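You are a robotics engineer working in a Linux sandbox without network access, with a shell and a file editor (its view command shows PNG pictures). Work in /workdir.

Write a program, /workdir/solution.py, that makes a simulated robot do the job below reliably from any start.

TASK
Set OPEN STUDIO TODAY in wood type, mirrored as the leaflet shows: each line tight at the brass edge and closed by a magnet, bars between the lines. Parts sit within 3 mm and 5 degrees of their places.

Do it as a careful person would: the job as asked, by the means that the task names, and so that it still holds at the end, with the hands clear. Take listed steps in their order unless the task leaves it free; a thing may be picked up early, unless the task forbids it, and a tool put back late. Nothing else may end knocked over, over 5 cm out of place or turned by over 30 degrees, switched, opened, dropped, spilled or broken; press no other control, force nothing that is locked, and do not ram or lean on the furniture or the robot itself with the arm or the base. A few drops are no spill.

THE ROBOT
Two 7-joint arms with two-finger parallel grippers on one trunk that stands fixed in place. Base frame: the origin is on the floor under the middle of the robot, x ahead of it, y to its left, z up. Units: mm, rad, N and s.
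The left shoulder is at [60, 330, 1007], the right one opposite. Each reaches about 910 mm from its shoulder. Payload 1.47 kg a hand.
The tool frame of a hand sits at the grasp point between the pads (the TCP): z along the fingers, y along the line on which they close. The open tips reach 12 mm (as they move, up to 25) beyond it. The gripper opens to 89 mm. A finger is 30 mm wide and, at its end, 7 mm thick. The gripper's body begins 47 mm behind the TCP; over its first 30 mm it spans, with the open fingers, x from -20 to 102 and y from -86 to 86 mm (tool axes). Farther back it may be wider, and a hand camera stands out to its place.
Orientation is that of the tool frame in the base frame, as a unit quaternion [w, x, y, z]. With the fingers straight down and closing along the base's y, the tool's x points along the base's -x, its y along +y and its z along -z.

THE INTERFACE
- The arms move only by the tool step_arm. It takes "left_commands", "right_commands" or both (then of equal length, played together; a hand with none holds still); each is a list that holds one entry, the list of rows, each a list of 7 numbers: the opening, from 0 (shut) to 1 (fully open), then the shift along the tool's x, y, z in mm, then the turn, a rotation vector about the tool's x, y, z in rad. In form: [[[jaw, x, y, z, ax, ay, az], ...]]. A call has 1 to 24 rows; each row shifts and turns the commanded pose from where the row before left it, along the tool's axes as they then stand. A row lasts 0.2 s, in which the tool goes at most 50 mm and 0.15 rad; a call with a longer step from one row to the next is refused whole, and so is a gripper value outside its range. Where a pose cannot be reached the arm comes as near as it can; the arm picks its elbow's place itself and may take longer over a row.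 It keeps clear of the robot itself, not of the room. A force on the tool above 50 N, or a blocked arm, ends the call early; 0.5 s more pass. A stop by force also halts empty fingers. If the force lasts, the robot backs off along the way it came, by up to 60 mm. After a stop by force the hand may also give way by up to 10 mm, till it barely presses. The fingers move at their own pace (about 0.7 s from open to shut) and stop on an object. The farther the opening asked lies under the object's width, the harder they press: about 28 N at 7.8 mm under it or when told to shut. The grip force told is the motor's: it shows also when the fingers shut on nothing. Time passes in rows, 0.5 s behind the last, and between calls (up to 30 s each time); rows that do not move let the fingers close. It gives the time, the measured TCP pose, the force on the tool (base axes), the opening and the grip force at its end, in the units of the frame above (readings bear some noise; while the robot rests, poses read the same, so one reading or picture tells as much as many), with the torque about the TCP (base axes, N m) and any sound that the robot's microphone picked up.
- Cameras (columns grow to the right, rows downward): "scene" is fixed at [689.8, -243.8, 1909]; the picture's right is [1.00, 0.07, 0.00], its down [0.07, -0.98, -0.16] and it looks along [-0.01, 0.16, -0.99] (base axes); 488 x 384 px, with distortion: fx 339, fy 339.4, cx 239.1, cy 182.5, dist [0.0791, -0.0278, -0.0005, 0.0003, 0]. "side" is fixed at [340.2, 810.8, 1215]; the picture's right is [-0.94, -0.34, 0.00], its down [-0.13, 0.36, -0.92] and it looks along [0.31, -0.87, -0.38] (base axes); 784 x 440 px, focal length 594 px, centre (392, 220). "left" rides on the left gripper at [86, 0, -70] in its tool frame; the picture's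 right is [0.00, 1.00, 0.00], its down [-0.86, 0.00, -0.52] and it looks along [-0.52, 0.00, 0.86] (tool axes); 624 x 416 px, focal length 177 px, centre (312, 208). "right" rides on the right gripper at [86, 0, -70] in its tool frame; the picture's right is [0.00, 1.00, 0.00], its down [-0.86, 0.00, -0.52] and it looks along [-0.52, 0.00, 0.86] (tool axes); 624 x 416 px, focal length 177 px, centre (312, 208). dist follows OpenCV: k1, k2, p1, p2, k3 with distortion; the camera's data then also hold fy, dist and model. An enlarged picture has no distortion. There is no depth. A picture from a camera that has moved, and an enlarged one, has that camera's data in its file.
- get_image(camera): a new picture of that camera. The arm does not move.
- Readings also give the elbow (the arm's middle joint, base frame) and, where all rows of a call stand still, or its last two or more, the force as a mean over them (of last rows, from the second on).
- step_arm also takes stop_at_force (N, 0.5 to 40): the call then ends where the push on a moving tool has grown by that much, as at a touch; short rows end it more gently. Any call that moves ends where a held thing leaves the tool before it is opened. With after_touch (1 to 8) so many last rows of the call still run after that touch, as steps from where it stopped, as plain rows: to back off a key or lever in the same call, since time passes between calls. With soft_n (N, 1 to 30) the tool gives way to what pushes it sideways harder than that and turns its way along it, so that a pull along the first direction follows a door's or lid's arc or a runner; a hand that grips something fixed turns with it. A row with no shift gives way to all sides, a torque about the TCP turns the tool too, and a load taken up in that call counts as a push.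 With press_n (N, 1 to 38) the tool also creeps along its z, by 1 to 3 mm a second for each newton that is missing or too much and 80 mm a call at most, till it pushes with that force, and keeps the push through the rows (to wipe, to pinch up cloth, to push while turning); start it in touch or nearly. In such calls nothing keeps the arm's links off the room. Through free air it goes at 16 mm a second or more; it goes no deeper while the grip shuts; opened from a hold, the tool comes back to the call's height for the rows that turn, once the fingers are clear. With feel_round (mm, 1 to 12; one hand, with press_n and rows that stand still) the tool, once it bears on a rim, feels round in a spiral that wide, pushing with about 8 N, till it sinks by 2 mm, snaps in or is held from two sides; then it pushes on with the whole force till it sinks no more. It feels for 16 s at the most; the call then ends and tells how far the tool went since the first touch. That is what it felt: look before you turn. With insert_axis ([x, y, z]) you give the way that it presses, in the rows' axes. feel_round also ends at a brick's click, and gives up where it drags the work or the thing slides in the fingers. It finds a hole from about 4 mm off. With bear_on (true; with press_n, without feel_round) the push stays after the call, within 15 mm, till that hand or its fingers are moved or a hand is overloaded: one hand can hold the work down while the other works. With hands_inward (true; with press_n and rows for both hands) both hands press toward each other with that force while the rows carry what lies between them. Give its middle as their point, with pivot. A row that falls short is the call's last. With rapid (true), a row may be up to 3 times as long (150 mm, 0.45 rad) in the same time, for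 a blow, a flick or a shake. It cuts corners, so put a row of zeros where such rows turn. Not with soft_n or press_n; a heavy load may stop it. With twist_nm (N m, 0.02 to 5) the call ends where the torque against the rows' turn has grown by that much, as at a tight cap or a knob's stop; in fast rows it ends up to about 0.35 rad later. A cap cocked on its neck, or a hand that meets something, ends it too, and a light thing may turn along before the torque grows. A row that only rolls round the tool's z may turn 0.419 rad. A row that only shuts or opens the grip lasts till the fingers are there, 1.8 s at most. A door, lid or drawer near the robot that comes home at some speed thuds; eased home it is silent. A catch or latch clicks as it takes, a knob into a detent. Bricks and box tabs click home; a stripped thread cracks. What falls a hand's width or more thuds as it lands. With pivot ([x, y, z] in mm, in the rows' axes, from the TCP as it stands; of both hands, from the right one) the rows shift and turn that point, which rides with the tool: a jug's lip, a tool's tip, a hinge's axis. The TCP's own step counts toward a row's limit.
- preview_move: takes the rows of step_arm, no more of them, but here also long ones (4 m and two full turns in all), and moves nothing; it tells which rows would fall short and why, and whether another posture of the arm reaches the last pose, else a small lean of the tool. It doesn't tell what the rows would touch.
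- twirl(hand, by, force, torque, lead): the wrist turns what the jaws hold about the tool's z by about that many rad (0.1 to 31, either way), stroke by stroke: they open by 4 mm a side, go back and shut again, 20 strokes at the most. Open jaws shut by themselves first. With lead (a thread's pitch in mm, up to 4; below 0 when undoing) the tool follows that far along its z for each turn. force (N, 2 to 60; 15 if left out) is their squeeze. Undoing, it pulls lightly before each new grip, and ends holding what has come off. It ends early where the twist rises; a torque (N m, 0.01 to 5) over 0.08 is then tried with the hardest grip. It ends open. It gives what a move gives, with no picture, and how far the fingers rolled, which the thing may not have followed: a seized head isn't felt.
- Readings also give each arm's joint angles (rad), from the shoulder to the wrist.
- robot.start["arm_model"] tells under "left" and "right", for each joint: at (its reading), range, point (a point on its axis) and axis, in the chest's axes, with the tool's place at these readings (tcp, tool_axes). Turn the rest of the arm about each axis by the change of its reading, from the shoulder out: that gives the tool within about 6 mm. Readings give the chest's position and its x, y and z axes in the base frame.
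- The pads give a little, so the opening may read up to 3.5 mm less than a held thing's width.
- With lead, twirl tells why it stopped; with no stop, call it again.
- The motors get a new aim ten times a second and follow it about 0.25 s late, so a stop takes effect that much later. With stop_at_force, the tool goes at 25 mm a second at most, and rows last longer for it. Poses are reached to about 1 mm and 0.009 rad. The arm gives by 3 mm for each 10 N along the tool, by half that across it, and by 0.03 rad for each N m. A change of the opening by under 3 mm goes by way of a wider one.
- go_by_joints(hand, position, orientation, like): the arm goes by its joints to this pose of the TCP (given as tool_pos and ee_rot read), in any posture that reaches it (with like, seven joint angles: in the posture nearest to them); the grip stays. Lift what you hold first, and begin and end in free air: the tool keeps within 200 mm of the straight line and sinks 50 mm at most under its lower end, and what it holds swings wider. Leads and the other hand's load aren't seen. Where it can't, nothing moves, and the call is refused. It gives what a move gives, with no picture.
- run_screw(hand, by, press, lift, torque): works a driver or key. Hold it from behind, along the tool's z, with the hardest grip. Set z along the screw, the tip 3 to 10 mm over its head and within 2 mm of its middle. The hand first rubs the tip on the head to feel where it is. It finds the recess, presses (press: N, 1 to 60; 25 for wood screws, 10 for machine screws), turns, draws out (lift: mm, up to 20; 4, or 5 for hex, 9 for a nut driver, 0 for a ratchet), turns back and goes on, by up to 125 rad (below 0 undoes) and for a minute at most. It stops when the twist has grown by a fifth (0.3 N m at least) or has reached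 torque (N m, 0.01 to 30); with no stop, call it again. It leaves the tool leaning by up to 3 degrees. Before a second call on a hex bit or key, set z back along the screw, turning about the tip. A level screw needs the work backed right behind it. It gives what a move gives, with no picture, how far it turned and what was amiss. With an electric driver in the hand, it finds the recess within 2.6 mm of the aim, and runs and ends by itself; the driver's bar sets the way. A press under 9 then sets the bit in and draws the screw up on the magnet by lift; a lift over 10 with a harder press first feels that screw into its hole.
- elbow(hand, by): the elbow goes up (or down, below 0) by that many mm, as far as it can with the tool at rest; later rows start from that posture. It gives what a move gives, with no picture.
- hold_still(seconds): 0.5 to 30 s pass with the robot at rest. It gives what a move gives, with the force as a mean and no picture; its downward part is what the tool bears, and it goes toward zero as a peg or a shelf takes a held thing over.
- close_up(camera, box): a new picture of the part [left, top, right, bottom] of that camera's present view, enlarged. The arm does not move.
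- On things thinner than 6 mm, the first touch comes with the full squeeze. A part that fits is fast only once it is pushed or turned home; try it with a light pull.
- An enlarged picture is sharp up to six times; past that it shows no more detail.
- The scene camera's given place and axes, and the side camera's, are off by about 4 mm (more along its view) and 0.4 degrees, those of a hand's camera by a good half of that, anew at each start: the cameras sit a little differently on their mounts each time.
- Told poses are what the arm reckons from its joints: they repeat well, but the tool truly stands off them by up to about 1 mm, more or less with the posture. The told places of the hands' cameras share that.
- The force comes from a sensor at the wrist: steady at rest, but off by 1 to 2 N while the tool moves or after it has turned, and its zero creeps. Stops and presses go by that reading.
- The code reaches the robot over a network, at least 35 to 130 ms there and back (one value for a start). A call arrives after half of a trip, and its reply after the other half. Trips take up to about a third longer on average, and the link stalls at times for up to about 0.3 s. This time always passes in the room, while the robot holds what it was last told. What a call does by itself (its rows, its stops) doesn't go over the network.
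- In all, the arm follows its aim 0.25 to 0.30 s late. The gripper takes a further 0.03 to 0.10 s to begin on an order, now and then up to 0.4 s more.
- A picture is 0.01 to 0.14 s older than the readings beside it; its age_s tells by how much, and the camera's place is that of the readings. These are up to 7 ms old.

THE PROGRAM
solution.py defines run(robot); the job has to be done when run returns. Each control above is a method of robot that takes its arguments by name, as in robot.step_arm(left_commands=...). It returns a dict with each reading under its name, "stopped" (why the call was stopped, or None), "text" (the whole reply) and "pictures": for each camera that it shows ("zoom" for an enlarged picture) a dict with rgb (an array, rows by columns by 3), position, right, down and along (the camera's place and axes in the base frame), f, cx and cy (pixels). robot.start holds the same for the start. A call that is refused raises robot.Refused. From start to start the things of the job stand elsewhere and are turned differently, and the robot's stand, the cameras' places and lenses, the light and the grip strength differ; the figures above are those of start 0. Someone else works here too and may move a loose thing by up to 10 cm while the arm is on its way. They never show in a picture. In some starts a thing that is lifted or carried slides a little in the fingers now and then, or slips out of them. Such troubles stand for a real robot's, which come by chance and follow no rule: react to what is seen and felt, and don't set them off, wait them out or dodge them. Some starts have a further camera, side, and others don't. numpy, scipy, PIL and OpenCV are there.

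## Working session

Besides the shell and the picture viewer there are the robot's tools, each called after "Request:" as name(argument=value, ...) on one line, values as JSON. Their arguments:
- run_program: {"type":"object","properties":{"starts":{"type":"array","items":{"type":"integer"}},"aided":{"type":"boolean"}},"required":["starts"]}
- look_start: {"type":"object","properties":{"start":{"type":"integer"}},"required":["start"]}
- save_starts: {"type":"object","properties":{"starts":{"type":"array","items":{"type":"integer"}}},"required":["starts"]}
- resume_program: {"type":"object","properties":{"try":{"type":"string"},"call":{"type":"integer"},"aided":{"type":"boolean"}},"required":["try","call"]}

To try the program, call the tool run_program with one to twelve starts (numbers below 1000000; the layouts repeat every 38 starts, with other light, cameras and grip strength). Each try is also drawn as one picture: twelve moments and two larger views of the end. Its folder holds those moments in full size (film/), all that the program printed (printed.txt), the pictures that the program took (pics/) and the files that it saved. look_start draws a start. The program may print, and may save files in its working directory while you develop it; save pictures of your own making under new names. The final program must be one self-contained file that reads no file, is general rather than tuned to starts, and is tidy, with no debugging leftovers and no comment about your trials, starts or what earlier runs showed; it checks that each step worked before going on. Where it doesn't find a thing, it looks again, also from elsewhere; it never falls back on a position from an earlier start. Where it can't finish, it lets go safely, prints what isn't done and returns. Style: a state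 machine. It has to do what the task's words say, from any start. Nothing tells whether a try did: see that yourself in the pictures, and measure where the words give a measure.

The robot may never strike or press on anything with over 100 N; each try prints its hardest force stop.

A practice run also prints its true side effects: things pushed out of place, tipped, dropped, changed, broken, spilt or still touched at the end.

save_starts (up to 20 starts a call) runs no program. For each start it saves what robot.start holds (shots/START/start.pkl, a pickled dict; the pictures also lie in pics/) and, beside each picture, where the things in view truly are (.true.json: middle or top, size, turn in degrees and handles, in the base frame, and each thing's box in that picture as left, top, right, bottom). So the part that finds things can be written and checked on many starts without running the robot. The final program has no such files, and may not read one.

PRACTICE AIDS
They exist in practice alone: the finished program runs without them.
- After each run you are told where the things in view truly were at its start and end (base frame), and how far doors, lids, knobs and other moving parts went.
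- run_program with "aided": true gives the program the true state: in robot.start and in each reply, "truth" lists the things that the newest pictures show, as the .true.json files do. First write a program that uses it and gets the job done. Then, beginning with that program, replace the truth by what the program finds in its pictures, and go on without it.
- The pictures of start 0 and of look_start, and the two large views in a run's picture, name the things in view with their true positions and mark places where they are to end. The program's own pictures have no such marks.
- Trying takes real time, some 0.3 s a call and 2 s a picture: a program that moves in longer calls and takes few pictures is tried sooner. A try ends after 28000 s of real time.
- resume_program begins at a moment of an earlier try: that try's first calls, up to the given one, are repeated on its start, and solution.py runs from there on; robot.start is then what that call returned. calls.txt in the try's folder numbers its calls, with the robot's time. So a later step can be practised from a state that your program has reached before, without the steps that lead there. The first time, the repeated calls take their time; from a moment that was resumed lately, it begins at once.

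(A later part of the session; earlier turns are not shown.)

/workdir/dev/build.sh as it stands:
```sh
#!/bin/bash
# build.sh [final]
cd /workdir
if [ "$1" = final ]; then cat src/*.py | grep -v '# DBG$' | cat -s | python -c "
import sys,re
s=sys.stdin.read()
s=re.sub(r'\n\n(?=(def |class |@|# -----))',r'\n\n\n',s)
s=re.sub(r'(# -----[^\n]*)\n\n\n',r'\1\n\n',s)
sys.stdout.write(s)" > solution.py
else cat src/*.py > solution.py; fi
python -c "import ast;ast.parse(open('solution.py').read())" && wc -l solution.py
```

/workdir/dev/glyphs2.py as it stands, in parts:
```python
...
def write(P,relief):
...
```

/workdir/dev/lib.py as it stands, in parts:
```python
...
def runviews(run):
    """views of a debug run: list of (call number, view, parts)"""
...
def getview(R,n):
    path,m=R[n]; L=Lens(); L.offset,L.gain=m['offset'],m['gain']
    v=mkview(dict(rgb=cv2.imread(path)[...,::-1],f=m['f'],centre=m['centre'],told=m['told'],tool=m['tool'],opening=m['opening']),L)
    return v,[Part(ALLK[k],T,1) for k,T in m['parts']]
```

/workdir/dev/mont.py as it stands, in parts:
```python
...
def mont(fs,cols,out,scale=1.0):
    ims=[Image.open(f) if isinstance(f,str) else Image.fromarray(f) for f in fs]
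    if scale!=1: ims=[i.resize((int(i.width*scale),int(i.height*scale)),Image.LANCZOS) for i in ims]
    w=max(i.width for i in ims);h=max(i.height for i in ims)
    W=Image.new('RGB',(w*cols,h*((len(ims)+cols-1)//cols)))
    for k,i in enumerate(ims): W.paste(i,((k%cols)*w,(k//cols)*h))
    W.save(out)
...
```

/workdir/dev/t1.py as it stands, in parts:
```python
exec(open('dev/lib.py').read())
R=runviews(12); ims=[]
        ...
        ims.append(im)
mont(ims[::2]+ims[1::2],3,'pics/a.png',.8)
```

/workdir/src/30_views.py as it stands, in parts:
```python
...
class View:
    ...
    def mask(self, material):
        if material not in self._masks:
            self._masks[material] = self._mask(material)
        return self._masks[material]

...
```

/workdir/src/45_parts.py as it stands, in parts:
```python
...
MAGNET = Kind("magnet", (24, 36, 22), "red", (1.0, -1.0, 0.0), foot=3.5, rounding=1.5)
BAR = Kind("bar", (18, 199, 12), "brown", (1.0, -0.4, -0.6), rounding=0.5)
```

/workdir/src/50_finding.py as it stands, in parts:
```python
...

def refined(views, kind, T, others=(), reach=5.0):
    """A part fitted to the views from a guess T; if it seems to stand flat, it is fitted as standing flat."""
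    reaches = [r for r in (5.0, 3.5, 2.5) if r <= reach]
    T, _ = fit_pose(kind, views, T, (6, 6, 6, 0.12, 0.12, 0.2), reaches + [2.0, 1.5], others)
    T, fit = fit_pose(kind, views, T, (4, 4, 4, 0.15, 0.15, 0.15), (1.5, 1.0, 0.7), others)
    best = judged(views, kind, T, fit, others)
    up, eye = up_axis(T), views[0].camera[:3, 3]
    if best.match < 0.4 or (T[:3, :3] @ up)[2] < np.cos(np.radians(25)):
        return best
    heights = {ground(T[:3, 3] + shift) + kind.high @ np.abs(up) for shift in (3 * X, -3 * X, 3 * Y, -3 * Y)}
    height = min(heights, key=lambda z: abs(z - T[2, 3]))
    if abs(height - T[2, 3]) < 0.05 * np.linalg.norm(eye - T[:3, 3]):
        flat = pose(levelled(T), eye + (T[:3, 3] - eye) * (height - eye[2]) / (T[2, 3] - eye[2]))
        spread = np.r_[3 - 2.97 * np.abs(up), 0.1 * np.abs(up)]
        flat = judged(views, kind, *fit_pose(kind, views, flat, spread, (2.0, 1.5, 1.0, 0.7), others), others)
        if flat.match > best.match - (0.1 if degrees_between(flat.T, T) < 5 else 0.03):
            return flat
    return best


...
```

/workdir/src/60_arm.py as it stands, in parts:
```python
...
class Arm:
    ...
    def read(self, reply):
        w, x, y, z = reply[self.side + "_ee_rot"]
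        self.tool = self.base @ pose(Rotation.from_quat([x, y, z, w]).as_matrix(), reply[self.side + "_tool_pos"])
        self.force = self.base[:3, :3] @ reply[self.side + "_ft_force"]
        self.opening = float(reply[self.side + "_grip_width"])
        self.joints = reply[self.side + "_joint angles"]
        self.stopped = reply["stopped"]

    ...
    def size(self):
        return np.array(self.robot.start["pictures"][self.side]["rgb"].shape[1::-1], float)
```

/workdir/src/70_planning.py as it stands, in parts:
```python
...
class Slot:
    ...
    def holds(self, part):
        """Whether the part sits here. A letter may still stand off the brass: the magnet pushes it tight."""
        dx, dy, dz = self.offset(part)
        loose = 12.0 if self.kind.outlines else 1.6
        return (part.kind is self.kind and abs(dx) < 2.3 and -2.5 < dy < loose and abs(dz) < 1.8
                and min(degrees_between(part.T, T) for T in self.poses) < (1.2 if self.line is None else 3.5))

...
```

```bash
cd /workdir && python - <<'E'
import re
def sub(f,a,b):
    s=open(f).read(); assert s.count(a)==1,(f,a,s.count(a)); open(f,'w').write(s.replace(a,b))
sub('src/45_parts.py','rounding=0.5)','rounding=1.2)')
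sub('src/50_finding.py','def refined(views, kind, T, others=(), reach=5.0):','def refined(views, kind, T, others=(), reach=8.0):')
sub('src/50_finding.py','reaches = [r for r in (5.0, 3.5, 2.5) if r <= reach]','reaches = [r for r in (8.0, 5.0, 3.5, 2.5) if r <= min(reach, kind.size.max() / 7)]')
sub('src/70_planning.py','loose = 12.0 if self.kind.outlines else 1.6','loose = 12.0 if self.kind.outlines else 2.5 if self.line is None else 1.8')
E
dev/build.sh
```

```text
1765 solution.py
```

Request:
run_program(starts=[8])

```text
start 8: the program ran to its end; ended at 1205 s after 636 calls; force stops 0; side effects: none; picture: runs/014_start8/film.png
truly, at the start (base frame, mm): spacing bar middle [527.0, -252.0, 764.0], turned 0.0 degrees; spacing bar middle [527.0, 42.0, 764.0], turned 0.0 degrees; letter o block middle [458.0, 186.0, 770.0], turned -93.0 degrees; letter p block middle [600.0, -319.0, 770.0], turned 39.0 degrees; letter e block middle [484.0, 147.0, 770.0], turned -87.0 degrees; letter n block middle [549.0, -531.0, 762.0], turned -128.0 degrees; red block magnet middle [525.0, 331.0, 761.0], turned 62.0 degrees; letter s block middle [668.0, -314.0, 762.0], turned 34.0 degrees; letter t block middle [599.0, 98.0, 770.0], turned -90.0 degrees; letter u block middle [615.0, -384.0, 770.0], turned -137.0 degrees; letter d block middle [464.0, 317.0, 762.0], turned 37.0 degrees; letter i block middle [695.0, -122.0, 762.0], turned -120.0 degrees; letter o block middle [600.0, 213.0, 770.0], turned -32.0 degrees; red block magnet middle [585.0, -438.0, 769.0], turned 99.0 degrees; letter t block middle [542.0, 128.0, 770.0], turned -160.0 degrees; letter o block middle [475.0, -364.0, 770.0], turned 8.0 degrees
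truly, at the end (base frame, mm): spacing bar middle [556.0, -106.0, 768.0], turned -90.0 degrees; spacing bar middle [497.0, -106.0, 768.0], turned -90.0 degrees; letter o block middle [458.0, 186.0, 770.0], turned -93.0 degrees; letter p block middle [585.0, -161.0, 774.0], turned -90.0 degrees; letter e block middle [585.0, -139.0, 774.0], turned -90.0 degrees; letter n block middle [585.0, -115.0, 774.0], turned 89.0 degrees; red block magnet middle [525.0, 331.0, 761.0], turned 62.0 degrees; letter s block middle [526.0, -187.0, 774.0], turned -90.0 degrees; letter t block middle [599.0, 98.0, 770.0], turned -90.0 degrees; letter u block middle [615.0, -384.0, 770.0], turned -137.0 degrees; letter d block middle [464.0, 317.0, 762.0], turned 37.0 degrees; letter i block middle [695.0, -122.0, 762.0], turned -120.0 degrees; letter o block middle [600.0, 213.0, 770.0], turned -32.0 degrees; red block magnet middle [585.0, -87.0, 773.0], turned -90.0 degrees; letter t block middle [542.0, 128.0, 770.0], turned -160.0 degrees; letter o block middle [585.0, -185.0, 774.0], turned -90.0 degrees
Not set: the T of STUDIO, the U of STUDIO, the D of STUDIO, the I of STUDIO, the O of STUDIO, the magnet of STUDIO, the T of TODAY, the O of TODAY, the D of TODAY, the A of TODAY, the Y of TODAY, the magnet of TODAY.
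```

```bash
cd /workdir; cat runs/014_start8/printed.txt; cat runs/014_start8/log.txt | cut -c1-170
```

```text
Not set: the T of STUDIO, the U of STUDIO, the D of STUDIO, the I of STUDIO, the O of STUDIO, the magnet of STUDIO, the T of TODAY, the O of TODAY, the D of TODAY, the A of TODAY, the Y of TODAY, the magnet of TODAY.
5 press [ 526.  -108.8  767.5] 0.84 756
15 lens right [1.9 1.1 0.9] [0.9 2.8 3.9] [1.9 3.5 3.1] 0.77 [0.99 0.98 1.02]
18 touch True -2.68 [0.4 0.2 0. ] 29.5
31 lens left [1.6 0.5 0.3] [ 1.7  0.3 -1.6] [0.8 4.3 1.9] 0.78 [0.96 1.   1.05]
34 touch True -1.58 [0.2 0.1 0.5] 29.5
38 leaflet ((np.float64(118.0), np.float64(32.0), -12.0), (np.float64(130.0), np.float64(458.0), 3.0))
42   found bar at (1, 147) 0.91 z 2.0 yaw 90 [-0.  0.  1.]
43   found E at (-42, 252) 0.99 z 7.5 yaw -87 [-0. -0.  1.]
44   found T at (73, 203) 1.0 z 7.5 yaw -90 [-0. -0.  1.]
45   found O at (74, 318) 0.99 z 7.5 yaw 148 [-0.  0.  1.]
46   found Y at (2, 352) 0.97 z 7.5 yaw -22 [-0.  0.  1.]
47   found T at (16, 233) 0.97 z 7.5 yaw -160 [ 0. -0.  1.]
47   found O at (-68, 291) 0.94 z 7.5 yaw 87 [0. 0. 1.]
50   found magnet at (-1, 436) 0.99 z -1.0 yaw 62 [-0. -0.  1.]
51   found D at (74, 262) 0.97 z 7.5 yaw -90 [-0. -0.  1.]
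52   found D at (-61, 422) 0.97 z -0.5 yaw 36 [-0.  0.  1.]
56   nothing brown [  25. -147.    6.]
57   found magnet at (58, -332) 0.98 z 7.0 yaw 99 [-0.  0.  1.]
58   found magnet at (1, -320) 0.97 z 7.0 yaw 90 [0. 0. 1.]
59   found I at (168, -17) 1.0 z -0.5 yaw 61 [0. 0. 1.]
60   found S at (141, -208) 0.99 z -0.5 yaw 33 [ 0. -0.  1.]
61   found U at (88, -279) 1.0 z 7.5 yaw -137 [-0. -0.  1.]
62   found O at (-51, -259) 0.98 z 7.5 yaw 8 [-0. -0.  1.]
62   found P at (73, -214) 1.0 z 7.5 yaw 39 [-0. -0.  1.]
65   found A at (-39, -427) 0.99 z -0.5 yaw -10 [ 0. -0.  1.]
66   found N at (23, -425) 0.99 z -0.5 yaw 52 [-0.  0.  1.]
68   found bar at (24, -147) 0.74 z 2.0 yaw 90 [-0.  0.  1.]
68   found bar at (24, -147) 0.74 z 2.0 yaw 90 [-0.  0.  1.]
68 survey: ['A', 'D', 'D', 'E', 'I', 'N', 'O', 'O', 'O', 'P', 'S', 'T', 'T', 'U', 'Y', 'bar', 'bar', 'magnet', 'magnet', 'magnet']
68 a bar <- bar at (24, -147) right cost 0.0 gap 7.0 to [29.  0.  6.] lean 0
70   hover 0.59 [ 1.  -0.2 -0. ] 0.0 z 2.0
70   found bar at (-66, -147) 0.85 z 2.0 yaw 90 [-0.  0.  1.]
70 a bar <- bar at (-66, -147) right cost 0.0 gap 7.0 to [29.  0.  6.] lean 0
72   hover 0.34 [ 0.   0.3 -0.8] 0.1 z 1.2
72   nothing brown [ -66. -147.    2.]
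75   found bar at (13, -147) 0.87 z 2.0 yaw 90 [ 0. -0.  1.]
76   found O at (-52, -259) 0.98 z 7.5 yaw 8 [ 0. -0.  1.]
76 a bar <- bar at (13, -147) right cost 0.0 gap 7.0 to [29.  0.  6.] lean 0
78   hover 0.96 [-12.9   0.3  -1.5] 0.1 z 0.5
81   shut 18.1 of 18.0 [-0.5 -0.6 -0.5] [ 0.  -0.2  0.7]
84   anchor [-0.17  0.07 -0.64] 0.01 0.89 587
85   in hand 0.82 [ 0.32 -0.12  1.21] [ 0.02 -0.02 -0.07]
87   above [-0.64 -0.64 18.16] [0.1  0.22 0.25]
88   above [ 0.66 -0.14 13.96] [0.1  0.22 0.25]
89   lowered [-0.24 -0.04  0.66] drop 0.3 [-0.   0.1 -0.3] False
93   check 0.93 [-0.01  0.06 -0.01] 0.1 True
93 a bar <- bar at (1, 147) right cost 0.0 gap 7.0 to [-29.   0.   6.] lean 0
95   hover 0.96 [-1.5 -0.2 -0. ] 0.0 z 2.0
98   shut 18.1 of 18.0 [-0.8 -0.7 -0.1] [0.2 0.4 0.8]
101   anchor [-0.1  -0.01  0.35] -0.03 0.87 553
102   in hand 0.84 [ 0.49 -0.24 -0.18] [-0.16 -0.12 -0.06]
104   above [-0.39 -0.17 18.23] [-0.32  0.21  0.45]
105   above [-0.09 -0.37 13.83] [-0.32  0.21  0.45]
106   lowered [0.01 0.13 0.53] drop 0.3 [-0.2  0.2 -0.2] False
110   check 0.93 [-0.22 -1.26 -0.  ] 0.2 True
110 the O of OPEN <- O at (-52, -259) right cost 0.0 gap 7.0 to [ 58. -75.  12.] lean 0
112   hover 1.0 [ 0.7 -0.6 -0. ] 0.0 z 7.5
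115   shut 40.0 of 40.0 [ 0.5 -0.5 -0.5] [ 0.  -0.2  0. ]
118   anchor [ 0.63 -0.13 -0.44] 0.09 0.89 498
119   in hand 0.86 [0.46 1.28 0.05] [ 0.84 -0.08 -0.12]
121   above [ 0.44 -0.12 18.45] [ 0.11  0.   -0.02]
122   above [-0.46 -0.12 13.95] [ 0.11  0.   -0.02]
123   lowered [-0.06 -0.42  1.65] drop 2.0 [-1.1  0.4  3. ] False
124   pushed 0.08 [0.6 1.1 0.5] True
128   check 0.99 [-0.25  0.18  0.  ] 0.1 True
128 the P of OPEN <- P at (73, -214) right cost 0.0 gap 7.0 to [ 58. -50.  12.] lean 0
130   hover 1.0 [-0.7 -0.2 -0. ] 0.1 z 7.5
130 the P of OPEN <- P at (72, -214) right cost 1.0 gap 4.0 to [ 58. -50.  12.] lean 0
132   hover 1.0 [-0.2 -0.3  0. ] 0.0 z 7.5
135   shut 40.0 of 40.0 [ 0.4  0.3 -1.2] [0.3 0.  0.1]
138   anchor [-0.02  0.12  0.06] -0.0 0.87 499
139   in hand 0.89 [0.73 0.85 1.07] [ 0.53 -0.39 -0.19]
141   above [ 0.66 -0.21 18.61] [-0.28  0.09  0.07]
142   above [-0.54 -0.01 14.01] [-0.28  0.09  0.07]
143   lowered [ 0.06 -0.41  3.21] drop 3.1 [-0.1  0.5  0.1] False
144   pushed 0.66 [ 0.5  1.  -0.3] True
148   check 1.0 [-0.44 -0.26  0.  ] 0.1 True
148 the E of OPEN <- E at (-42, 252) left cost 0.2 gap 7.0 to [ 58. -29.  12.] lean 5
152   hover 1.0 [-0.3  0.3 -0. ] 0.1 z 7.5
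155   shut 40.0 of 40.0 [-1.  -2.2  1.7] [0.1 0.2 0.2]
160   down [-0.9 -0.   1.8] [ 0.2 -0.2 -0.1]
163 the E of OPEN <- E at (-42, 252) left cost 0.2 gap 7.0 to [ 58. -29.  12.] lean 5
166   hover 0.87 [-1.1  2.8 -0. ] 0.2 z 7.5
166 the E of OPEN <- E at (-43, 255) right cost 3.4 gap 2.5 to [ 58. -29.  12.] lean 0
170   hover 0.84 [-2.4 -0.4  0. ] 0.0 z 7.5
173   shut 40.0 of 40.0 [-0.6 -1.3 -1.6] [-0.2 -0.1 -0.2]
176   anchor [ 0.01 -0.15 -0.13] -0.02 0.79 511
177   in hand 0.64 [0.67 1.28 1.64] [-0.99 -0.34  0.01]
179   above [ 0.16 -0.63 17.37] [-0.26  0.22  0.04]
180   above [-0.94  0.07 12.17] [-0.26  0.22  0.04]
181   lowered [ 0.26 -0.33  9.17] drop 3.6 [-0.5 -0.  -0.1] True
183   anchor [-0.16 -0.08 -0.15] 0.0 0.77 512
184   in hand 0.65 [-0.21 -0.19  0.16] [-0.09 -0.88 -0.51]
186   above [ 0.12 -1.51 18.58] [0.14 0.15 0.09]
187   above [-0.19  0.39 14.38] [0.14 0.15 0.09]
188   lowered [-0.09 -0.21  4.58] drop 4.2 [-0.8  0.1  1. ] False
189   pushed -1.24 [0.3 2.9 0.4] False
193   check 0.66 [ 0.01 -0.16  0.  ] 0.3 True
193 the N of OPEN <- N at (23, -425) right cost 0.0 gap 7.0 to [58. -5. 12.] lean 0
196   hover 1.0 [0.  0.4 0. ] 0.2 z -0.5
199   shut 40.0 of 40.0 [-0.9 -0.9  1.3] [ 0.3 -0.1 -0.1]
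203   anchor [-0.14  0.23  0.01] -0.02 0.79 551
204   in hand 0.84 [ 0.35 -1.79 -1.46] [-1.36  0.09 -0.09]
206   above [ 0.6 -0.6 19. ] [-0.15  0.34 -0.37]
207   above [ 0.2 -0.2 14. ] [-0.15  0.34 -0.37]
208   lowered [-0.4   0.29  0.8 ] drop 0.4 [-0.6 -0.   1.3] False
209   pushed -1.73 [0.4 2.7 1.2] False
213   check 0.75 [-0.19 -0.78  0.  ] 0.0 True
213 the magnet of OPEN <- magnet at (58, -332) right cost 0.1 gap 7.0 to [58. 21. 11.] lean 5
216   hover 0.98 [ 0. -1.  0.] 0.1 z 7.0
219   shut 36.0 of 36.0 [-0.9 -0.8  0.3] [-0.1 -0.1  0.6]
223   anchor [-0.07 -0.42  0.01] 0.0 0.88 494
224   in hand 0.63 [ 0.23 -1.7  -0.81] [-8.98  0.2   0.09]
226   above [ 0.9  -0.94 18.32] [-0.09  0.14 -0.16]
227   above [-0.4  -0.84 13.42] [-0.09  0.14 -0.16]
228   lowered [-0.31  0.46  1.12] drop 0.3 [-0.6  0.6  2.2] False
229   pushed 0.23 [0.4 1.8 0.5] True
233   check 0.99 [-0.59  2.36 -0.  ] 0.3 False
233 the magnet of OPEN <- magnet at (58, 19) right cost 1.0 gap 2.5 to [58. 21. 11.] lean 0
235   hover 0.97 [-0.2 -0.3 -0. ] 0.3 z 11.0
238   shut 36.0 of 36.0 [ 0.1 -0.4 -0.2] [-1.   0.5  1.1]
241   anchor [ 0.05  0.33 -0.  ] -0.04 0.85 446
242   in hand 0.7 [ 0.53  1.04 -0.26] [-6.91 -0.07 -0.25]
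244   above [ 0.73 -0.7  18.06] [ 0.06  0.44 -0.23]
245   above [-0.17  0.1  13.76] [ 0.06  0.44 -0.23]
246   lowered [-0.27  0.2   1.06] drop 0.5 [-0.2  0.4  2.2] False
247   pushed -0.43 [-0.2  1.7  2.8] True
251   check 0.98 [-1.09  1.15 -0.  ] 0.5 True
251 the S of STUDIO <- S at (141, -208) right cost 0.0 gap 7.0 to [  0. -77.  12.] lean 0
253   hover 1.0 [-0.4  0.1  0. ] 0.2 z -0.5
256   shut 40.0 of 40.0 [-0.4 -0.2 -1.4] [ 0.6 -0.1  0.1]
260   anchor [ 0.02 -0.48  0.75] -0.03 0.95 438
261   in hand 0.86 [ 0.45 -0.31  2.47] [0.84 0.01 0.11]
263   above [ 0.46  0.37 18.38] [-0.21  0.58 -0.33]
264   above [-0.34 -0.03 13.68] [-0.21  0.58 -0.33]
265   lowered [0.06 0.37 4.08] drop 4.4 [0.3 0.7 1.8] False
266   pushed 2.76 [ 0.2 -1.   0.2] True
267   pushed 0.66 [0.3 3.6 2.9] False
271   check 0.94 [-0.85  0.21  0.  ] 0.3 True
271 the T of STUDIO <- T at (16, 233) right cost 0.2 gap 7.0 to [  0. -55.  12.] lean 0
273   hover 0.57 [-2.   0.6 -0. ] 0.2 z 7.5
273   nothing wood [ 16. 233.   8.]
277   found O at (74, 318) 0.98 z 7.5 yaw 148 [-0. -0.  1.]
278   found T at (73, 203) 1.0 z 7.5 yaw -90 [-0. -0.  1.]
279   found D at (73, 262) 0.99 z 7.5 yaw -90 [-0.  0.  1.]
280   found Y at (2, 352) 0.94 z 7.5 yaw -22 [ 0. -0.  1.]
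281   found T at (15, 233) 0.98 z 6.3 yaw -160 [ 0.1  -0.06  0.99]
282   found O at (-67, 291) 0.98 z 7.5 yaw 86 [0. 0. 1.]
282 the T of STUDIO <- T at (15, 233) right cost 0.3 gap 7.0 to [  0. -55.  12.] lean 4
285   hover 0.64 [-1.1  0.5  1.2] 6.6 z 7.5
285   nothing wood [ 15. 233.   6.]
289   found O at (74, 318) 1.0 z 7.5 yaw 148 [0. 0. 1.]
290   found T at (73, 203) 1.0 z 7.5 yaw -90 [0. 0. 1.]
291   found D at (73, 262) 0.99 z 7.5 yaw -90 [ 0. -0.  1.]
292   found Y at (2, 352) 0.99 z 7.5 yaw -22 [-0.  0.  1.]
293   found T at (16, 233) 0.92 z 7.5 yaw -160 [-0.  0.  1.]
294   found O at (-67, 291) 0.98 z 7.5 yaw 87 [-0. -0.  1.]
294 the T of STUDIO <- T at (16, 233) right cost 0.2 gap 7.0 to [  0. -55.  12.] lean 0
297   hover 0.67 [-2.2  0.4 -0. ] 0.0 z 7.5
297   nothing wood [ 16. 233.   8.]
301   found T at (73, 203) 1.0 z 7.5 yaw -90 [0. 0. 1.]
302   found O at (74, 318) 0.99 z 7.5 yaw 148 [-0. -0.  1.]
303   found D at (73, 262) 1.0 z 7.5 yaw -90 [-0.  0.  1.]
304   found Y at (2, 352) 1.0 z 7.5 yaw -22 [ 0. -0.  1.]
305   found T at (16, 233) 0.92 z 7.5 yaw -160 [ 0. -0.  1.]
306   found O at (-67, 291) 0.99 z 7.5 yaw 86 [0. 0. 1.]
306 the T of STUDIO <- T at (16, 233) right cost 0.2 gap 7.0 to [  0. -55.  12.] lean 0
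309   hover 0.49 [-2.3  0.7 -0. ] 0.0 z 7.5
309   nothing wood [ 16. 233.   8.]
313   found O at (74, 318) 0.98 z 7.5 yaw 148 [-0. -0.  1.]
314   found T at (73, 203) 1.0 z 7.5 yaw -90 [-0. -0.  1.]
315   found D at (73, 262) 0.99 z 7.5 yaw -90 [ 0. -0.  1.]
316   found Y at (2, 352) 0.97 z 7.5 yaw -22 [ 0. -0.  1.]
317   found T at (15, 233) 0.96 z 5.9 yaw -160 [ 0.1  -0.06  0.99]
318   found O at (-67, 291) 0.98 z 7.5 yaw 86 [0. 0. 1.]
318 the T of STUDIO <- T at (15, 233) right cost 0.3 gap 7.0 to [  0. -55.  12.] lean 4
321   hover 0.57 [-0.9  0.3  1.6] 6.6 z 7.5
321   nothing wood [ 15. 233.   6.]
325   found O at (74, 318) 0.98 z 7.5 yaw 148 [-0. -0.  1.]
326   found T at (73, 203) 1.0 z 7.5 yaw -90 [-0. -0.  1.]
327   found D at (73, 262) 0.99 z 7.5 yaw -90 [ 0. -0.  1.]
328   found Y at (2, 352) 1.0 z 7.5 yaw -22 [-0.  0.  1.]
329   found T at (15, 233) 1.0 z 6.8 yaw -160 [ 0.09 -0.06  0.99]
330   found O at (-67, 291) 0.99 z 7.5 yaw 86 [-0. -0.  1.]
330 the T of STUDIO <- T at (15, 233) right cost 0.3 gap 7.0 to [  0. -55.  12.] lean 3
333   hover 0.57 [-1.2  0.6  0.7] 6.3 z 7.5
333   nothing wood [ 15. 233.   7.]
337   found T at (73, 203) 1.0 z 7.5 yaw -90 [-0. -0.  1.]
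338   found O at (74, 318) 0.99 z 7.5 yaw 148 [0. 0. 1.]
339   found D at (73, 262) 1.0 z 7.5 yaw -90 [ 0. -0.  1.]
340   found Y at (2, 352) 0.98 z 7.5 yaw -22 [-0.  0.  1.]
341   found T at (15, 233) 0.98 z 6.4 yaw -160 [ 0.09 -0.06  0.99]
342   found O at (-67, 291) 0.99 z 7.5 yaw 87 [-0. -0.  1.]
342 the T of STUDIO <- T at (15, 233) right cost 0.3 gap 7.0 to [  0. -55.  12.] lean 3
345   hover 0.67 [-1.1  0.4  1.1] 6.3 z 7.5
345   nothing wood [ 15. 233.   6.]
349   found O at (74, 318) 0.98 z 7.5 yaw 148 [0. 0. 1.]
350   found T at (73, 203) 1.0 z 7.5 yaw -90 [-0. -0.  1.]
351   found D at (73, 262) 1.0 z 7.5 yaw -90 [-0.  0.  1.]
352   found Y at (3, 352) 0.93 z 7.5 yaw -22 [ 0. -0.  1.]
353   found T at (15, 233) 0.94 z 7.5 yaw -160 [ 0.09 -0.    1.  ]
354   found O at (-67, 291) 0.99 z 7.5 yaw 86 [0. 0. 1.]
354 the T of STUDIO <- T at (15, 233) right cost 0.3 gap 7.0 to [  0. -55.  12.] lean 0
357   hover 0.49 [-1.8  0.8  0. ] 5.4 z 7.5
357   nothing wood [ 15. 233.   7.]
361   found T at (73, 203) 1.0 z 7.5 yaw -90 [-0. -0.  1.]
362   found O at (74, 318) 0.97 z 7.5 yaw 148 [0. 0. 1.]
363   found D at (73, 262) 0.99 z 7.5 yaw -90 [ 0. -0.  1.]
364   found Y at (2, 352) 0.98 z 7.5 yaw -22 [ 0. -0.  1.]
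365   found T at (16, 233) 0.95 z 7.5 yaw -160 [ 0. -0.  1.]
366   found O at (-67, 291) 0.99 z 7.5 yaw 87 [0. 0. 1.]
366 the T of STUDIO <- T at (16, 233) right cost 0.2 gap 7.0 to [  0. -55.  12.] lean 0
369   hover 0.47 [-2.3  0.4 -0. ] 0.1 z 7.5
369   nothing wood [ 16. 233.   8.]
373   found T at (73, 203) 1.0 z 7.5 yaw -90 [0. 0. 1.]
374   found O at (74, 318) 0.99 z 7.5 yaw 148 [-0. -0.  1.]
375   found Y at (2, 352) 0.96 z 7.5 yaw -22 [-0.  0.  1.]
376   found D at (73, 262) 1.0 z 7.5 yaw -90 [-0.  0.  1.]
377   found T at (16, 233) 0.94 z 7.5 yaw -160 [ 0. -0.  1.]
378   found O at (-67, 291) 0.98 z 7.5 yaw 86 [0. 0. 1.]
378 the T of STUDIO <- T at (16, 233) right cost 0.2 gap 7.0 to [  0. -55.  12.] lean 0
381   hover 0.47 [-2.2  0.5 -0. ] 0.1 z 7.5
381   nothing wood [ 16. 233.   8.]
385   found T at (73, 203) 1.0 z 7.5 yaw -90 [0. 0. 1.]
386   found O at (74, 318) 0.98 z 7.5 yaw 148 [0. 0. 1.]
387   found Y at (2, 352) 1.0 z 7.5 yaw -22 [-0.  0.  1.]
388   found D at (73, 262) 0.99 z 7.5 yaw -90 [-0.  0.  1.]
389   found T at (16, 233) 0.92 z 7.5 yaw -160 [ 0. -0.  1.]
390   found O at (-68, 291) 0.99 z 7.5 yaw 86 [-0. -0.  1.]
390 the T of STUDIO <- T at (16, 233) right cost 0.2 gap 7.0 to [  0. -55.  12.] lean 0
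393   hover 0.56 [-2.1  0.5 -0. ] 0.0 z 7.5
393   nothing wood [ 16. 233.   8.]
397   found T at (73, 203) 1.0 z 7.5 yaw -90 [-0. -0.  1.]
398   found O at (74, 318) 0.99 z 7.5 yaw 148 [0. 0. 1.]
399   found D at (73, 262) 0.99 z 7.5 yaw -90 [ 0. -0.  1.]
400   found Y at (2, 352) 0.92 z 7.5 yaw -22 [ 0. -0.  1.]
401   found T at (15, 233) 0.93 z 7.2 yaw -160 [ 0.1  -0.    0.99]
402   found O at (-68, 291) 0.99 z 7.5 yaw 87 [-0. -0.  1.]
402 the T of STUDIO <- T at (15, 233) right cost 0.3 gap 7.0 to [  0. -55.  12.] lean 1
405   hover 0.54 [-1.4  0.9  0.3] 5.8 z 7.5
405   nothing wood [ 15. 233.   7.]
409   found T at (73, 203) 1.0 z 7.5 yaw -90 [-0. -0.  1.]
410   found O at (74, 318) 0.98 z 7.5 yaw 148 [-0. -0.  1.]
411   found D at (73, 262) 0.99 z 7.5 yaw -90 [ 0. -0.  1.]
412   found Y at (2, 352) 0.98 z 7.5 yaw -22 [ 0. -0.  1.]
413   found T at (15, 233) 0.98 z 6.5 yaw -160 [ 0.09 -0.06  0.99]
414   found O at (-67, 291) 0.99 z 7.5 yaw 86 [0. 0. 1.]
414 the T of STUDIO <- T at (15, 233) right cost 0.3 gap 7.0 to [  0. -55.  12.] lean 6
417   hover 0.44 [-1.   0.3  1. ] 6.4 z 7.5
417   nothing wood [ 15. 233.   6.]
421   found O at (74, 318) 0.98 z 7.5 yaw 148 [-0. -0.  1.]
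422   found T at (73, 203) 1.0 z 7.5 yaw -90 [-0. -0.  1.]
423   found D at (73, 262) 0.99 z 7.5 yaw -90 [-0.  0.  1.]
424   found Y at (3, 352) 0.99 z 7.5 yaw -22 [ 0. -0.  1.]
425   found T at (15, 233) 0.95 z 6.3 yaw -160 [ 0.09 -0.06  0.99]
426   found O at (-67, 291) 0.99 z 7.5 yaw 86 [-0. -0.  1.]
426 the T of STUDIO <- T at (15, 233) right cost 0.3 gap 7.0 to [  0. -55.  12.] lean 3
429   hover 0.44 [-0.9  0.6  1.2] 6.3 z 7.5
429   nothing wood [ 15. 233.   6.]
433   found T at (73, 203) 1.0 z 7.5 yaw -90 [0. 0. 1.]
434   found O at (74, 318) 0.99 z 7.5 yaw 148 [-0. -0.  1.]
435   found D at (73, 262) 1.0 z 7.5 yaw -90 [-0.  0.  1.]
436   found Y at (2, 352) 0.98 z 7.5 yaw -22 [ 0. -0.  1.]
437   found T at (16, 233) 0.93 z 7.5 yaw -160 [ 0. -0.  1.]
438   found O at (-67, 291) 0.99 z 7.5 yaw 86 [-0. -0.  1.]
438 the T of STUDIO <- T at (16, 233) right cost 0.2 gap 7.0 to [  0. -55.  12.] lean 0
441   hover 0.48 [-2.2  0.6 -0. ] 0.2 z 7.5
441   nothing wood [ 16. 233.   8.]
445   found T at (73, 203) 1.0 z 7.5 yaw -90 [-0. -0.  1.]
446   found O at (74, 318) 0.98 z 7.5 yaw 148 [0. 0. 1.]
447   found Y at (2, 352) 0.99 z 7.5 yaw -22 [ 0. -0.  1.]
448   found D at (73, 262) 0.99 z 7.5 yaw -90 [-0.  0.  1.]
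449   found T at (15, 233) 0.96 z 6.4 yaw -160 [ 0.1  -0.06  0.99]
450   found O at (-67, 291) 0.98 z 7.5 yaw 86 [0. 0. 1.]
450 the T of TODAY <- T at (15, 233) right cost 0.3 gap 7.0 to [-58. -78.  12.] lean 3
453   hover 0.49 [-1.1  0.4  1.1] 6.6 z 7.5
453   nothing wood [ 15. 233.   6.]
457   found T at (73, 203) 1.0 z 7.5 yaw -90 [-0. -0.  1.]
458   found O at (74, 318) 0.99 z 7.5 yaw 148 [0. 0. 1.]
459   found D at (73, 262) 0.99 z 7.5 yaw -90 [-0.  0.  1.]
460   found Y at (2, 352) 1.0 z 7.5 yaw -22 [ 0. -0.  1.]
461   found T at (15, 233) 0.95 z 7.0 yaw -160 [ 0.1 -0.   1. ]
462   found O at (-67, 291) 0.99 z 7.5 yaw 86 [0. 0. 1.]
462 the T of TODAY <- T at (15, 233) right cost 0.3 gap 7.0 to [-58. -78.  12.] lean 1
465   hover 0.53 [-1.3  1.   0.5] 5.6 z 7.5
465   nothing wood [ 15. 233.   7.]
469   found O at (74, 318) 0.98 z 7.5 yaw 148 [0. 0. 1.]
470   found T at (73, 203) 1.0 z 7.5 yaw -90 [-0. -0.  1.]
471   found D at (73, 262) 0.99 z 7.5 yaw -90 [ 0. -0.  1.]
472   found Y at (2, 352) 1.0 z 7.5 yaw -22 [ 0. -0.  1.]
473   found T at (16, 233) 0.94 z 7.5 yaw -160 [-0.  0.  1.]
474   found O at (-67, 291) 0.98 z 7.5 yaw 86 [-0. -0.  1.]
474 the T of TODAY <- T at (16, 233) right cost 0.2 gap 7.0 to [-58. -78.  12.] lean 0
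477   hover 0.48 [-2.2  0.6 -0. ] 0.1 z 7.5
477   nothing wood [ 16. 233.   8.]
481   found O at (74, 318) 0.97 z 7.5 yaw 148 [-0. -0.  1.]
482   found T at (73, 203) 1.0 z 7.5 yaw -90 [0. 0. 1.]
483   found Y at (2, 352) 0.99 z 7.5 yaw -22 [-0.  0.  1.]
484   found D at (73, 262) 0.99 z 7.5 yaw -90 [ 0. -0.  1.]
485   found T at (15, 233) 0.94 z 7.3 yaw -160 [ 0.1 -0.   1. ]
486   found O at (-67, 291) 0.99 z 7.5 yaw 87 [-0. -0.  1.]
486 the T of TODAY <- T at (15, 233) right cost 0.3 gap 7.0 to [-58. -78.  12.] lean 1
489   hover 0.5 [-1.2  0.7  0.2] 5.7 z 7.5
489   nothing wood [ 15. 233.   7.]
493   found T at (73, 203) 1.0 z 7.5 yaw -90 [-0. -0.  1.]
494   found O at (74, 318) 1.0 z 7.5 yaw 148 [0. 0. 1.]
495   found D at (73, 262) 1.0 z 7.5 yaw -90 [ 0. -0.  1.]
496   found Y at (2, 351) 1.0 z 9.2 yaw -22 [-0.02  0.01  1.  ]
497   found T at (16, 233) 0.95 z 7.5 yaw -160 [-0.  0.  1.]
498   found O at (-68, 291) 0.98 z 7.5 yaw 86 [0. 0. 1.]
498 the T of TODAY <- T at (16, 233) right cost 0.2 gap 7.0 to [-58. -78.  12.] lean 0
501   hover 0.49 [-1.7  0.4 -0. ] 0.0 z 7.5
501   nothing wood [ 16. 233.   8.]
505   found O at (74, 318) 0.99 z 7.5 yaw 148 [-0. -0.  1.]
506   found T at (73, 203) 1.0 z 7.5 yaw -90 [-0. -0.  1.]
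507   found D at (73, 262) 0.99 z 7.5 yaw -90 [-0.  0.  1.]
508   found Y at (3, 352) 0.94 z 7.5 yaw -22 [ 0. -0.  1.]
509   found T at (16, 233) 0.91 z 7.5 yaw -160 [-0.  0.  1.]
510   found O at (-67, 291) 0.98 z 7.5 yaw 86 [-0. -0.  1.]
510 the T of TODAY <- T at (16, 233) right cost 0.2 gap 7.0 to [-58. -78.  12.] lean 0
513   hover 0.46 [-2.3  0.5 -0. ] 0.0 z 7.5
513   nothing wood [ 16. 233.   8.]
517   found T at (73, 203) 1.0 z 7.5 yaw -90 [0. 0. 1.]
518   found O at (74, 318) 0.99 z 7.5 yaw 148 [-0. -0.  1.]
519   found D at (73, 262) 0.99 z 7.5 yaw -90 [ 0. -0.  1.]
520   found Y at (2, 352) 0.96 z 7.5 yaw -22 [-0.  0.  1.]
521   found T at (16, 233) 0.94 z 7.5 yaw -160 [-0.  0.  1.]
522   found O at (-67, 291) 0.99 z 7.5 yaw 86 [0. 0. 1.]
522 the T of TODAY <- T at (16, 233) right cost 0.2 gap 7.0 to [-58. -78.  12.] lean 0
525   hover 0.44 [-2.2  0.3 -0. ] 0.0 z 7.5
525   nothing wood [ 16. 233.   8.]
529   found T at (73, 203) 1.0 z 7.5 yaw -90 [0. 0. 1.]
530   found O at (74, 318) 0.99 z 7.5 yaw 148 [0. 0. 1.]
531   found Y at (3, 351) 1.0 z 9.4 yaw -22 [-0.02  0.01  1.  ]
532   found T at (16, 233) 0.92 z 7.5 yaw -160 [ 0. -0.  1.]
533   found D at (73, 262) 1.0 z 7.5 yaw -90 [-0.  0.  1.]
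534   found O at (-67, 291) 0.98 z 7.5 yaw 87 [-0. -0.  1.]
534 the T of TODAY <- T at (16, 233) right cost 0.2 gap 7.0 to [-58. -78.  12.] lean 0
537   hover 0.54 [-2.1  0.7 -0. ] 0.0 z 7.5
537   nothing wood [ 16. 233.   8.]
541   found T at (73, 203) 1.0 z 7.5 yaw -90 [-0. -0.  1.]
542   found O at (74, 318) 0.99 z 7.5 yaw 148 [-0. -0.  1.]
543   found D at (73, 262) 1.0 z 7.5 yaw -90 [ 0. -0.  1.]
544   found Y at (2, 352) 1.0 z 7.5 yaw -22 [-0.  0.  1.]
545   found T at (15, 233) 0.98 z 6.4 yaw -160 [ 0.1  -0.06  0.99]
546   found O at (-68, 291) 0.97 z 7.5 yaw 87 [0. 0. 1.]
546 the T of TODAY <- T at (15, 233) right cost 0.3 gap 7.0 to [-58. -78.  12.] lean 4
549   hover 0.55 [-1.   0.1  1.1] 6.8 z 7.5
549   nothing wood [ 15. 233.   6.]
553   found T at (73, 203) 1.0 z 7.5 yaw -90 [0. 0. 1.]
554   found O at (74, 318) 0.99 z 7.5 yaw 148 [0. 0. 1.]
555   found Y at (3, 351) 1.0 z 9.4 yaw -22 [-0.02  0.01  1.  ]
556   found D at (73, 262) 0.99 z 7.5 yaw -90 [-0.  0.  1.]
557   found T at (15, 233) 0.97 z 6.5 yaw -160 [ 0.09 -0.06  0.99]
558   found O at (-67, 291) 0.98 z 7.5 yaw 87 [0. 0. 1.]
558 the T of TODAY <- T at (15, 233) right cost 0.3 gap 7.0 to [-58. -78.  12.] lean 3
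561   hover 0.55 [-1.1  0.5  1. ] 6.2 z 7.5
561   nothing wood [ 15. 233.   6.]
565   found T at (73, 203) 1.0 z 7.5 yaw -90 [0. 0. 1.]
566   found O at (74, 318) 0.99 z 7.5 yaw 148 [-0. -0.  1.]
567   found Y at (2, 352) 0.96 z 7.5 yaw -22 [-0.  0.  1.]
568   found T at (16, 233) 0.92 z 7.5 yaw -160 [ 0. -0.  1.]
569   found D at (73, 262) 1.0 z 7.5 yaw -90 [ 0. -0.  1.]
570   found O at (-67, 291) 0.99 z 7.5 yaw 86 [-0. -0.  1.]
570 the T of TODAY <- T at (16, 233) right cost 0.2 gap 7.0 to [-58. -78.  12.] lean 0
573   hover 0.56 [-2.3  0.5 -0. ] 0.1 z 7.5
573   nothing wood [ 16. 233.   8.]
577   found O at (74, 318) 0.98 z 7.5 yaw 148 [-0. -0.  1.]
578   found T at (73, 203) 1.0 z 7.5 yaw -90 [-0. -0.  1.]
579   found D at (73, 262) 0.99 z 7.5 yaw -90 [ 0. -0.  1.]
580   found Y at (2, 352) 0.95 z 7.5 yaw -22 [-0.  0.  1.]
581   found T at (16, 233) 0.92 z 7.5 yaw -160 [0. 0. 1.]
582   found O at (-68, 291) 0.98 z 7.5 yaw 87 [0. 0. 1.]
582 the T of TODAY <- T at (16, 233) right cost 0.2 gap 7.0 to [-58. -78.  12.] lean 0
585   hover 0.49 [-2.   0.9 -0. ] 0.0 z 7.5
585   nothing wood [ 16. 233.   8.]
589   found T at (73, 203) 1.0 z 7.5 yaw -90 [0. 0. 1.]
590   found O at (74, 318) 0.99 z 7.5 yaw 148 [-0. -0.  1.]
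591   found Y at (2, 352) 0.99 z 7.5 yaw -22 [-0.  0.  1.]
592   found D at (73, 262) 0.99 z 7.5 yaw -90 [ 0. -0.  1.]
593   found T at (16, 233) 0.95 z 7.5 yaw -160 [-0.  0.  1.]
594   found O at (-68, 291) 0.99 z 7.5 yaw 86 [0. 0. 1.]
594 the T of TODAY <- T at (16, 233) right cost 0.2 gap 7.0 to [-58. -78.  12.] lean 0
597   hover 0.53 [-2.2  0.6 -0. ] 0.0 z 7.5
597   nothing wood [ 16. 233.   8.]
601   found O at (74, 318) 1.0 z 7.5 yaw 148 [-0. -0.  1.]
602   found T at (73, 203) 1.0 z 7.5 yaw -90 [0. 0. 1.]
603   found Y at (2, 352) 0.98 z 7.5 yaw -22 [ 0. -0.  1.]
604   found D at (73, 262) 1.0 z 7.5 yaw -90 [-0.  0.  1.]
605   found T at (15, 233) 0.98 z 6.5 yaw -160 [ 0.1  -0.06  0.99]
606   found O at (-67, 291) 0.98 z 7.5 yaw 87 [0. 0. 1.]
606 the T of TODAY <- T at (15, 233) right cost 0.3 gap 7.0 to [-58. -78.  12.] lean 3
609   hover 0.46 [-1.   0.4  1. ] 6.5 z 7.5
609   nothing wood [ 15. 233.   7.]
613   found T at (73, 203) 1.0 z 7.5 yaw -90 [0. 0. 1.]
614   found O at (74, 318) 0.99 z 7.5 yaw 148 [-0. -0.  1.]
615   found Y at (2, 352) 0.98 z 7.5 yaw -22 [-0.  0.  1.]
616   found D at (73, 262) 1.0 z 7.5 yaw -90 [-0.  0.  1.]
617   found T at (16, 233) 0.95 z 7.5 yaw -160 [ 0. -0.  1.]
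618   found O at (-67, 291) 0.99 z 7.5 yaw 86 [0. 0. 1.]
618 the T of TODAY <- T at (16, 233) right cost 0.2 gap 7.0 to [-58. -78.  12.] lean 0
621   hover 0.45 [-2.4  0.8 -0. ] 0.1 z 7.5
621   nothing wood [ 16. 233.   8.]
625   found T at (73, 203) 1.0 z 7.5 yaw -90 [-0. -0.  1.]
626   found O at (74, 318) 0.99 z 7.5 yaw 148 [0. 0. 1.]
627   found Y at (2, 352) 0.97 z 7.5 yaw -22 [ 0. -0.  1.]
628   found D at (73, 262) 0.99 z 7.5 yaw -90 [-0.  0.  1.]
629   found T at (16, 233) 0.94 z 7.5 yaw -160 [ 0. -0.  1.]
630   found O at (-67, 291) 0.99 z 7.5 yaw 86 [0. 0. 1.]
633   anchor [-0.25  0.25  0.04] 0.04 0.77 604
634   final O 0.94 [-0.8 -0.4 -0. ]
634   final P 0.99 [-0.4 -0.5  0. ]
634   final E 0.98 [-0.6 -0.5  0. ]
634   final N 0.98 [-0.3 -1.   0. ]
634   final magnet 1.0 [-1.  1. -0.]
635   final S 0.67 [-0.7  0.2  0. ]
```

View /workdir/runs/014_start8/film.png

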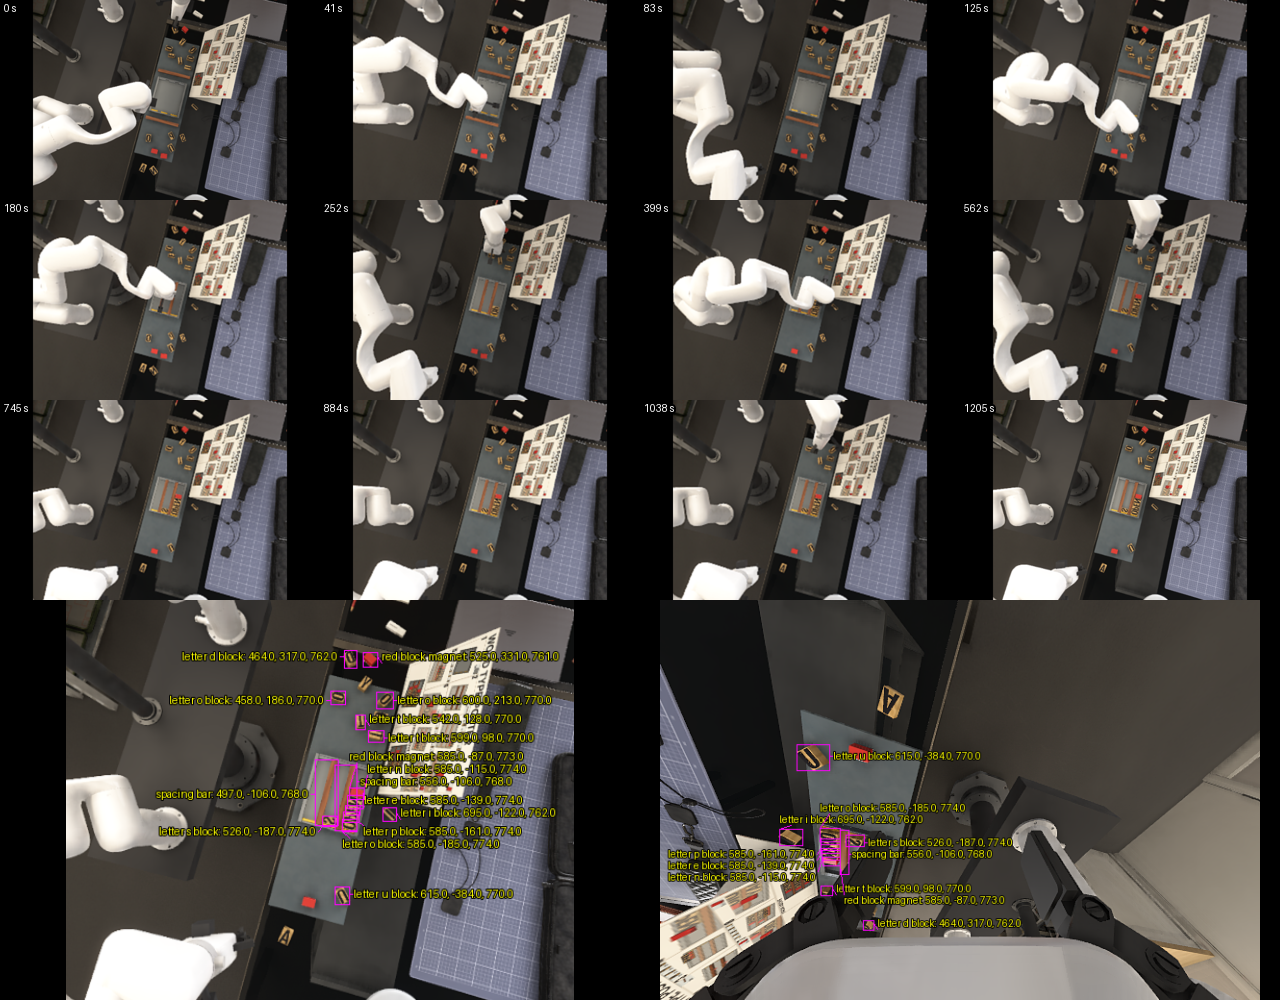

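```bash
cd /workdir && cat > dev/v1.py <<'E'
exec(open('dev/lib.py').read())
R=runviews(int(sys.argv[1])); ims=[]
for n in map(int,sys.argv[2].split(',')):
    v,parts=getview(R,n); im=v.rgb.astype(np.uint8).copy()
    cv2.putText(im,str(n),(5,20),0,.7,(0,255,0),2)
    ims.append(im)
    if len(sys.argv)>3:
        m=np.zeros_like(im)
        for k,mat in enumerate(('red','wood','brown')): m[...,k]=v.mask(mat)*255
        ims.append(m)
mont(ims,int(os.environ.get('C',2 if len(sys.argv)<=3 else 4)),'pics/a.png')
E
cat dev/mont.py; python dev/v1.py 14 273,177,635,224,70,56 m; sed -n 150,163p runs/014_start8/calls.txt
```

```text
import sys
from PIL import Image
def mont(fs,cols,out,scale=1.0):
    ims=[Image.open(f) if isinstance(f,str) else Image.fromarray(f) for f in fs]
    if scale!=1: ims=[i.resize((int(i.width*scale),int(i.height*scale)),Image.LANCZOS) for i in ims]
    w=max(i.width for i in ims);h=max(i.height for i in ims)
    W=Image.new('RGB',(w*cols,h*((len(ims)+cols-1)//cols)))
    for k,i in enumerate(ims): W.paste(i,((k%cols)*w,(k//cols)*h))
    W.save(out)
if __name__=='__main__':
    mont(sys.argv[4:],int(sys.argv[2]),sys.argv[1],float(sys.argv[3]))
150 248.0 s step_arm
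151 248.9 s step_arm
152 249.0 s close_up
153 249.9 s step_arm
154 252.0 s step_arm
155 253.5 s step_arm
156 254.7 s step_arm
157 257.3 s step_arm
158 260.0 s step_arm
159 261.9 s step_arm
160 263.6 s step_arm
161 265.1 s step_arm
162 266.2 s step_arm
163 267.6 s step_arm
```

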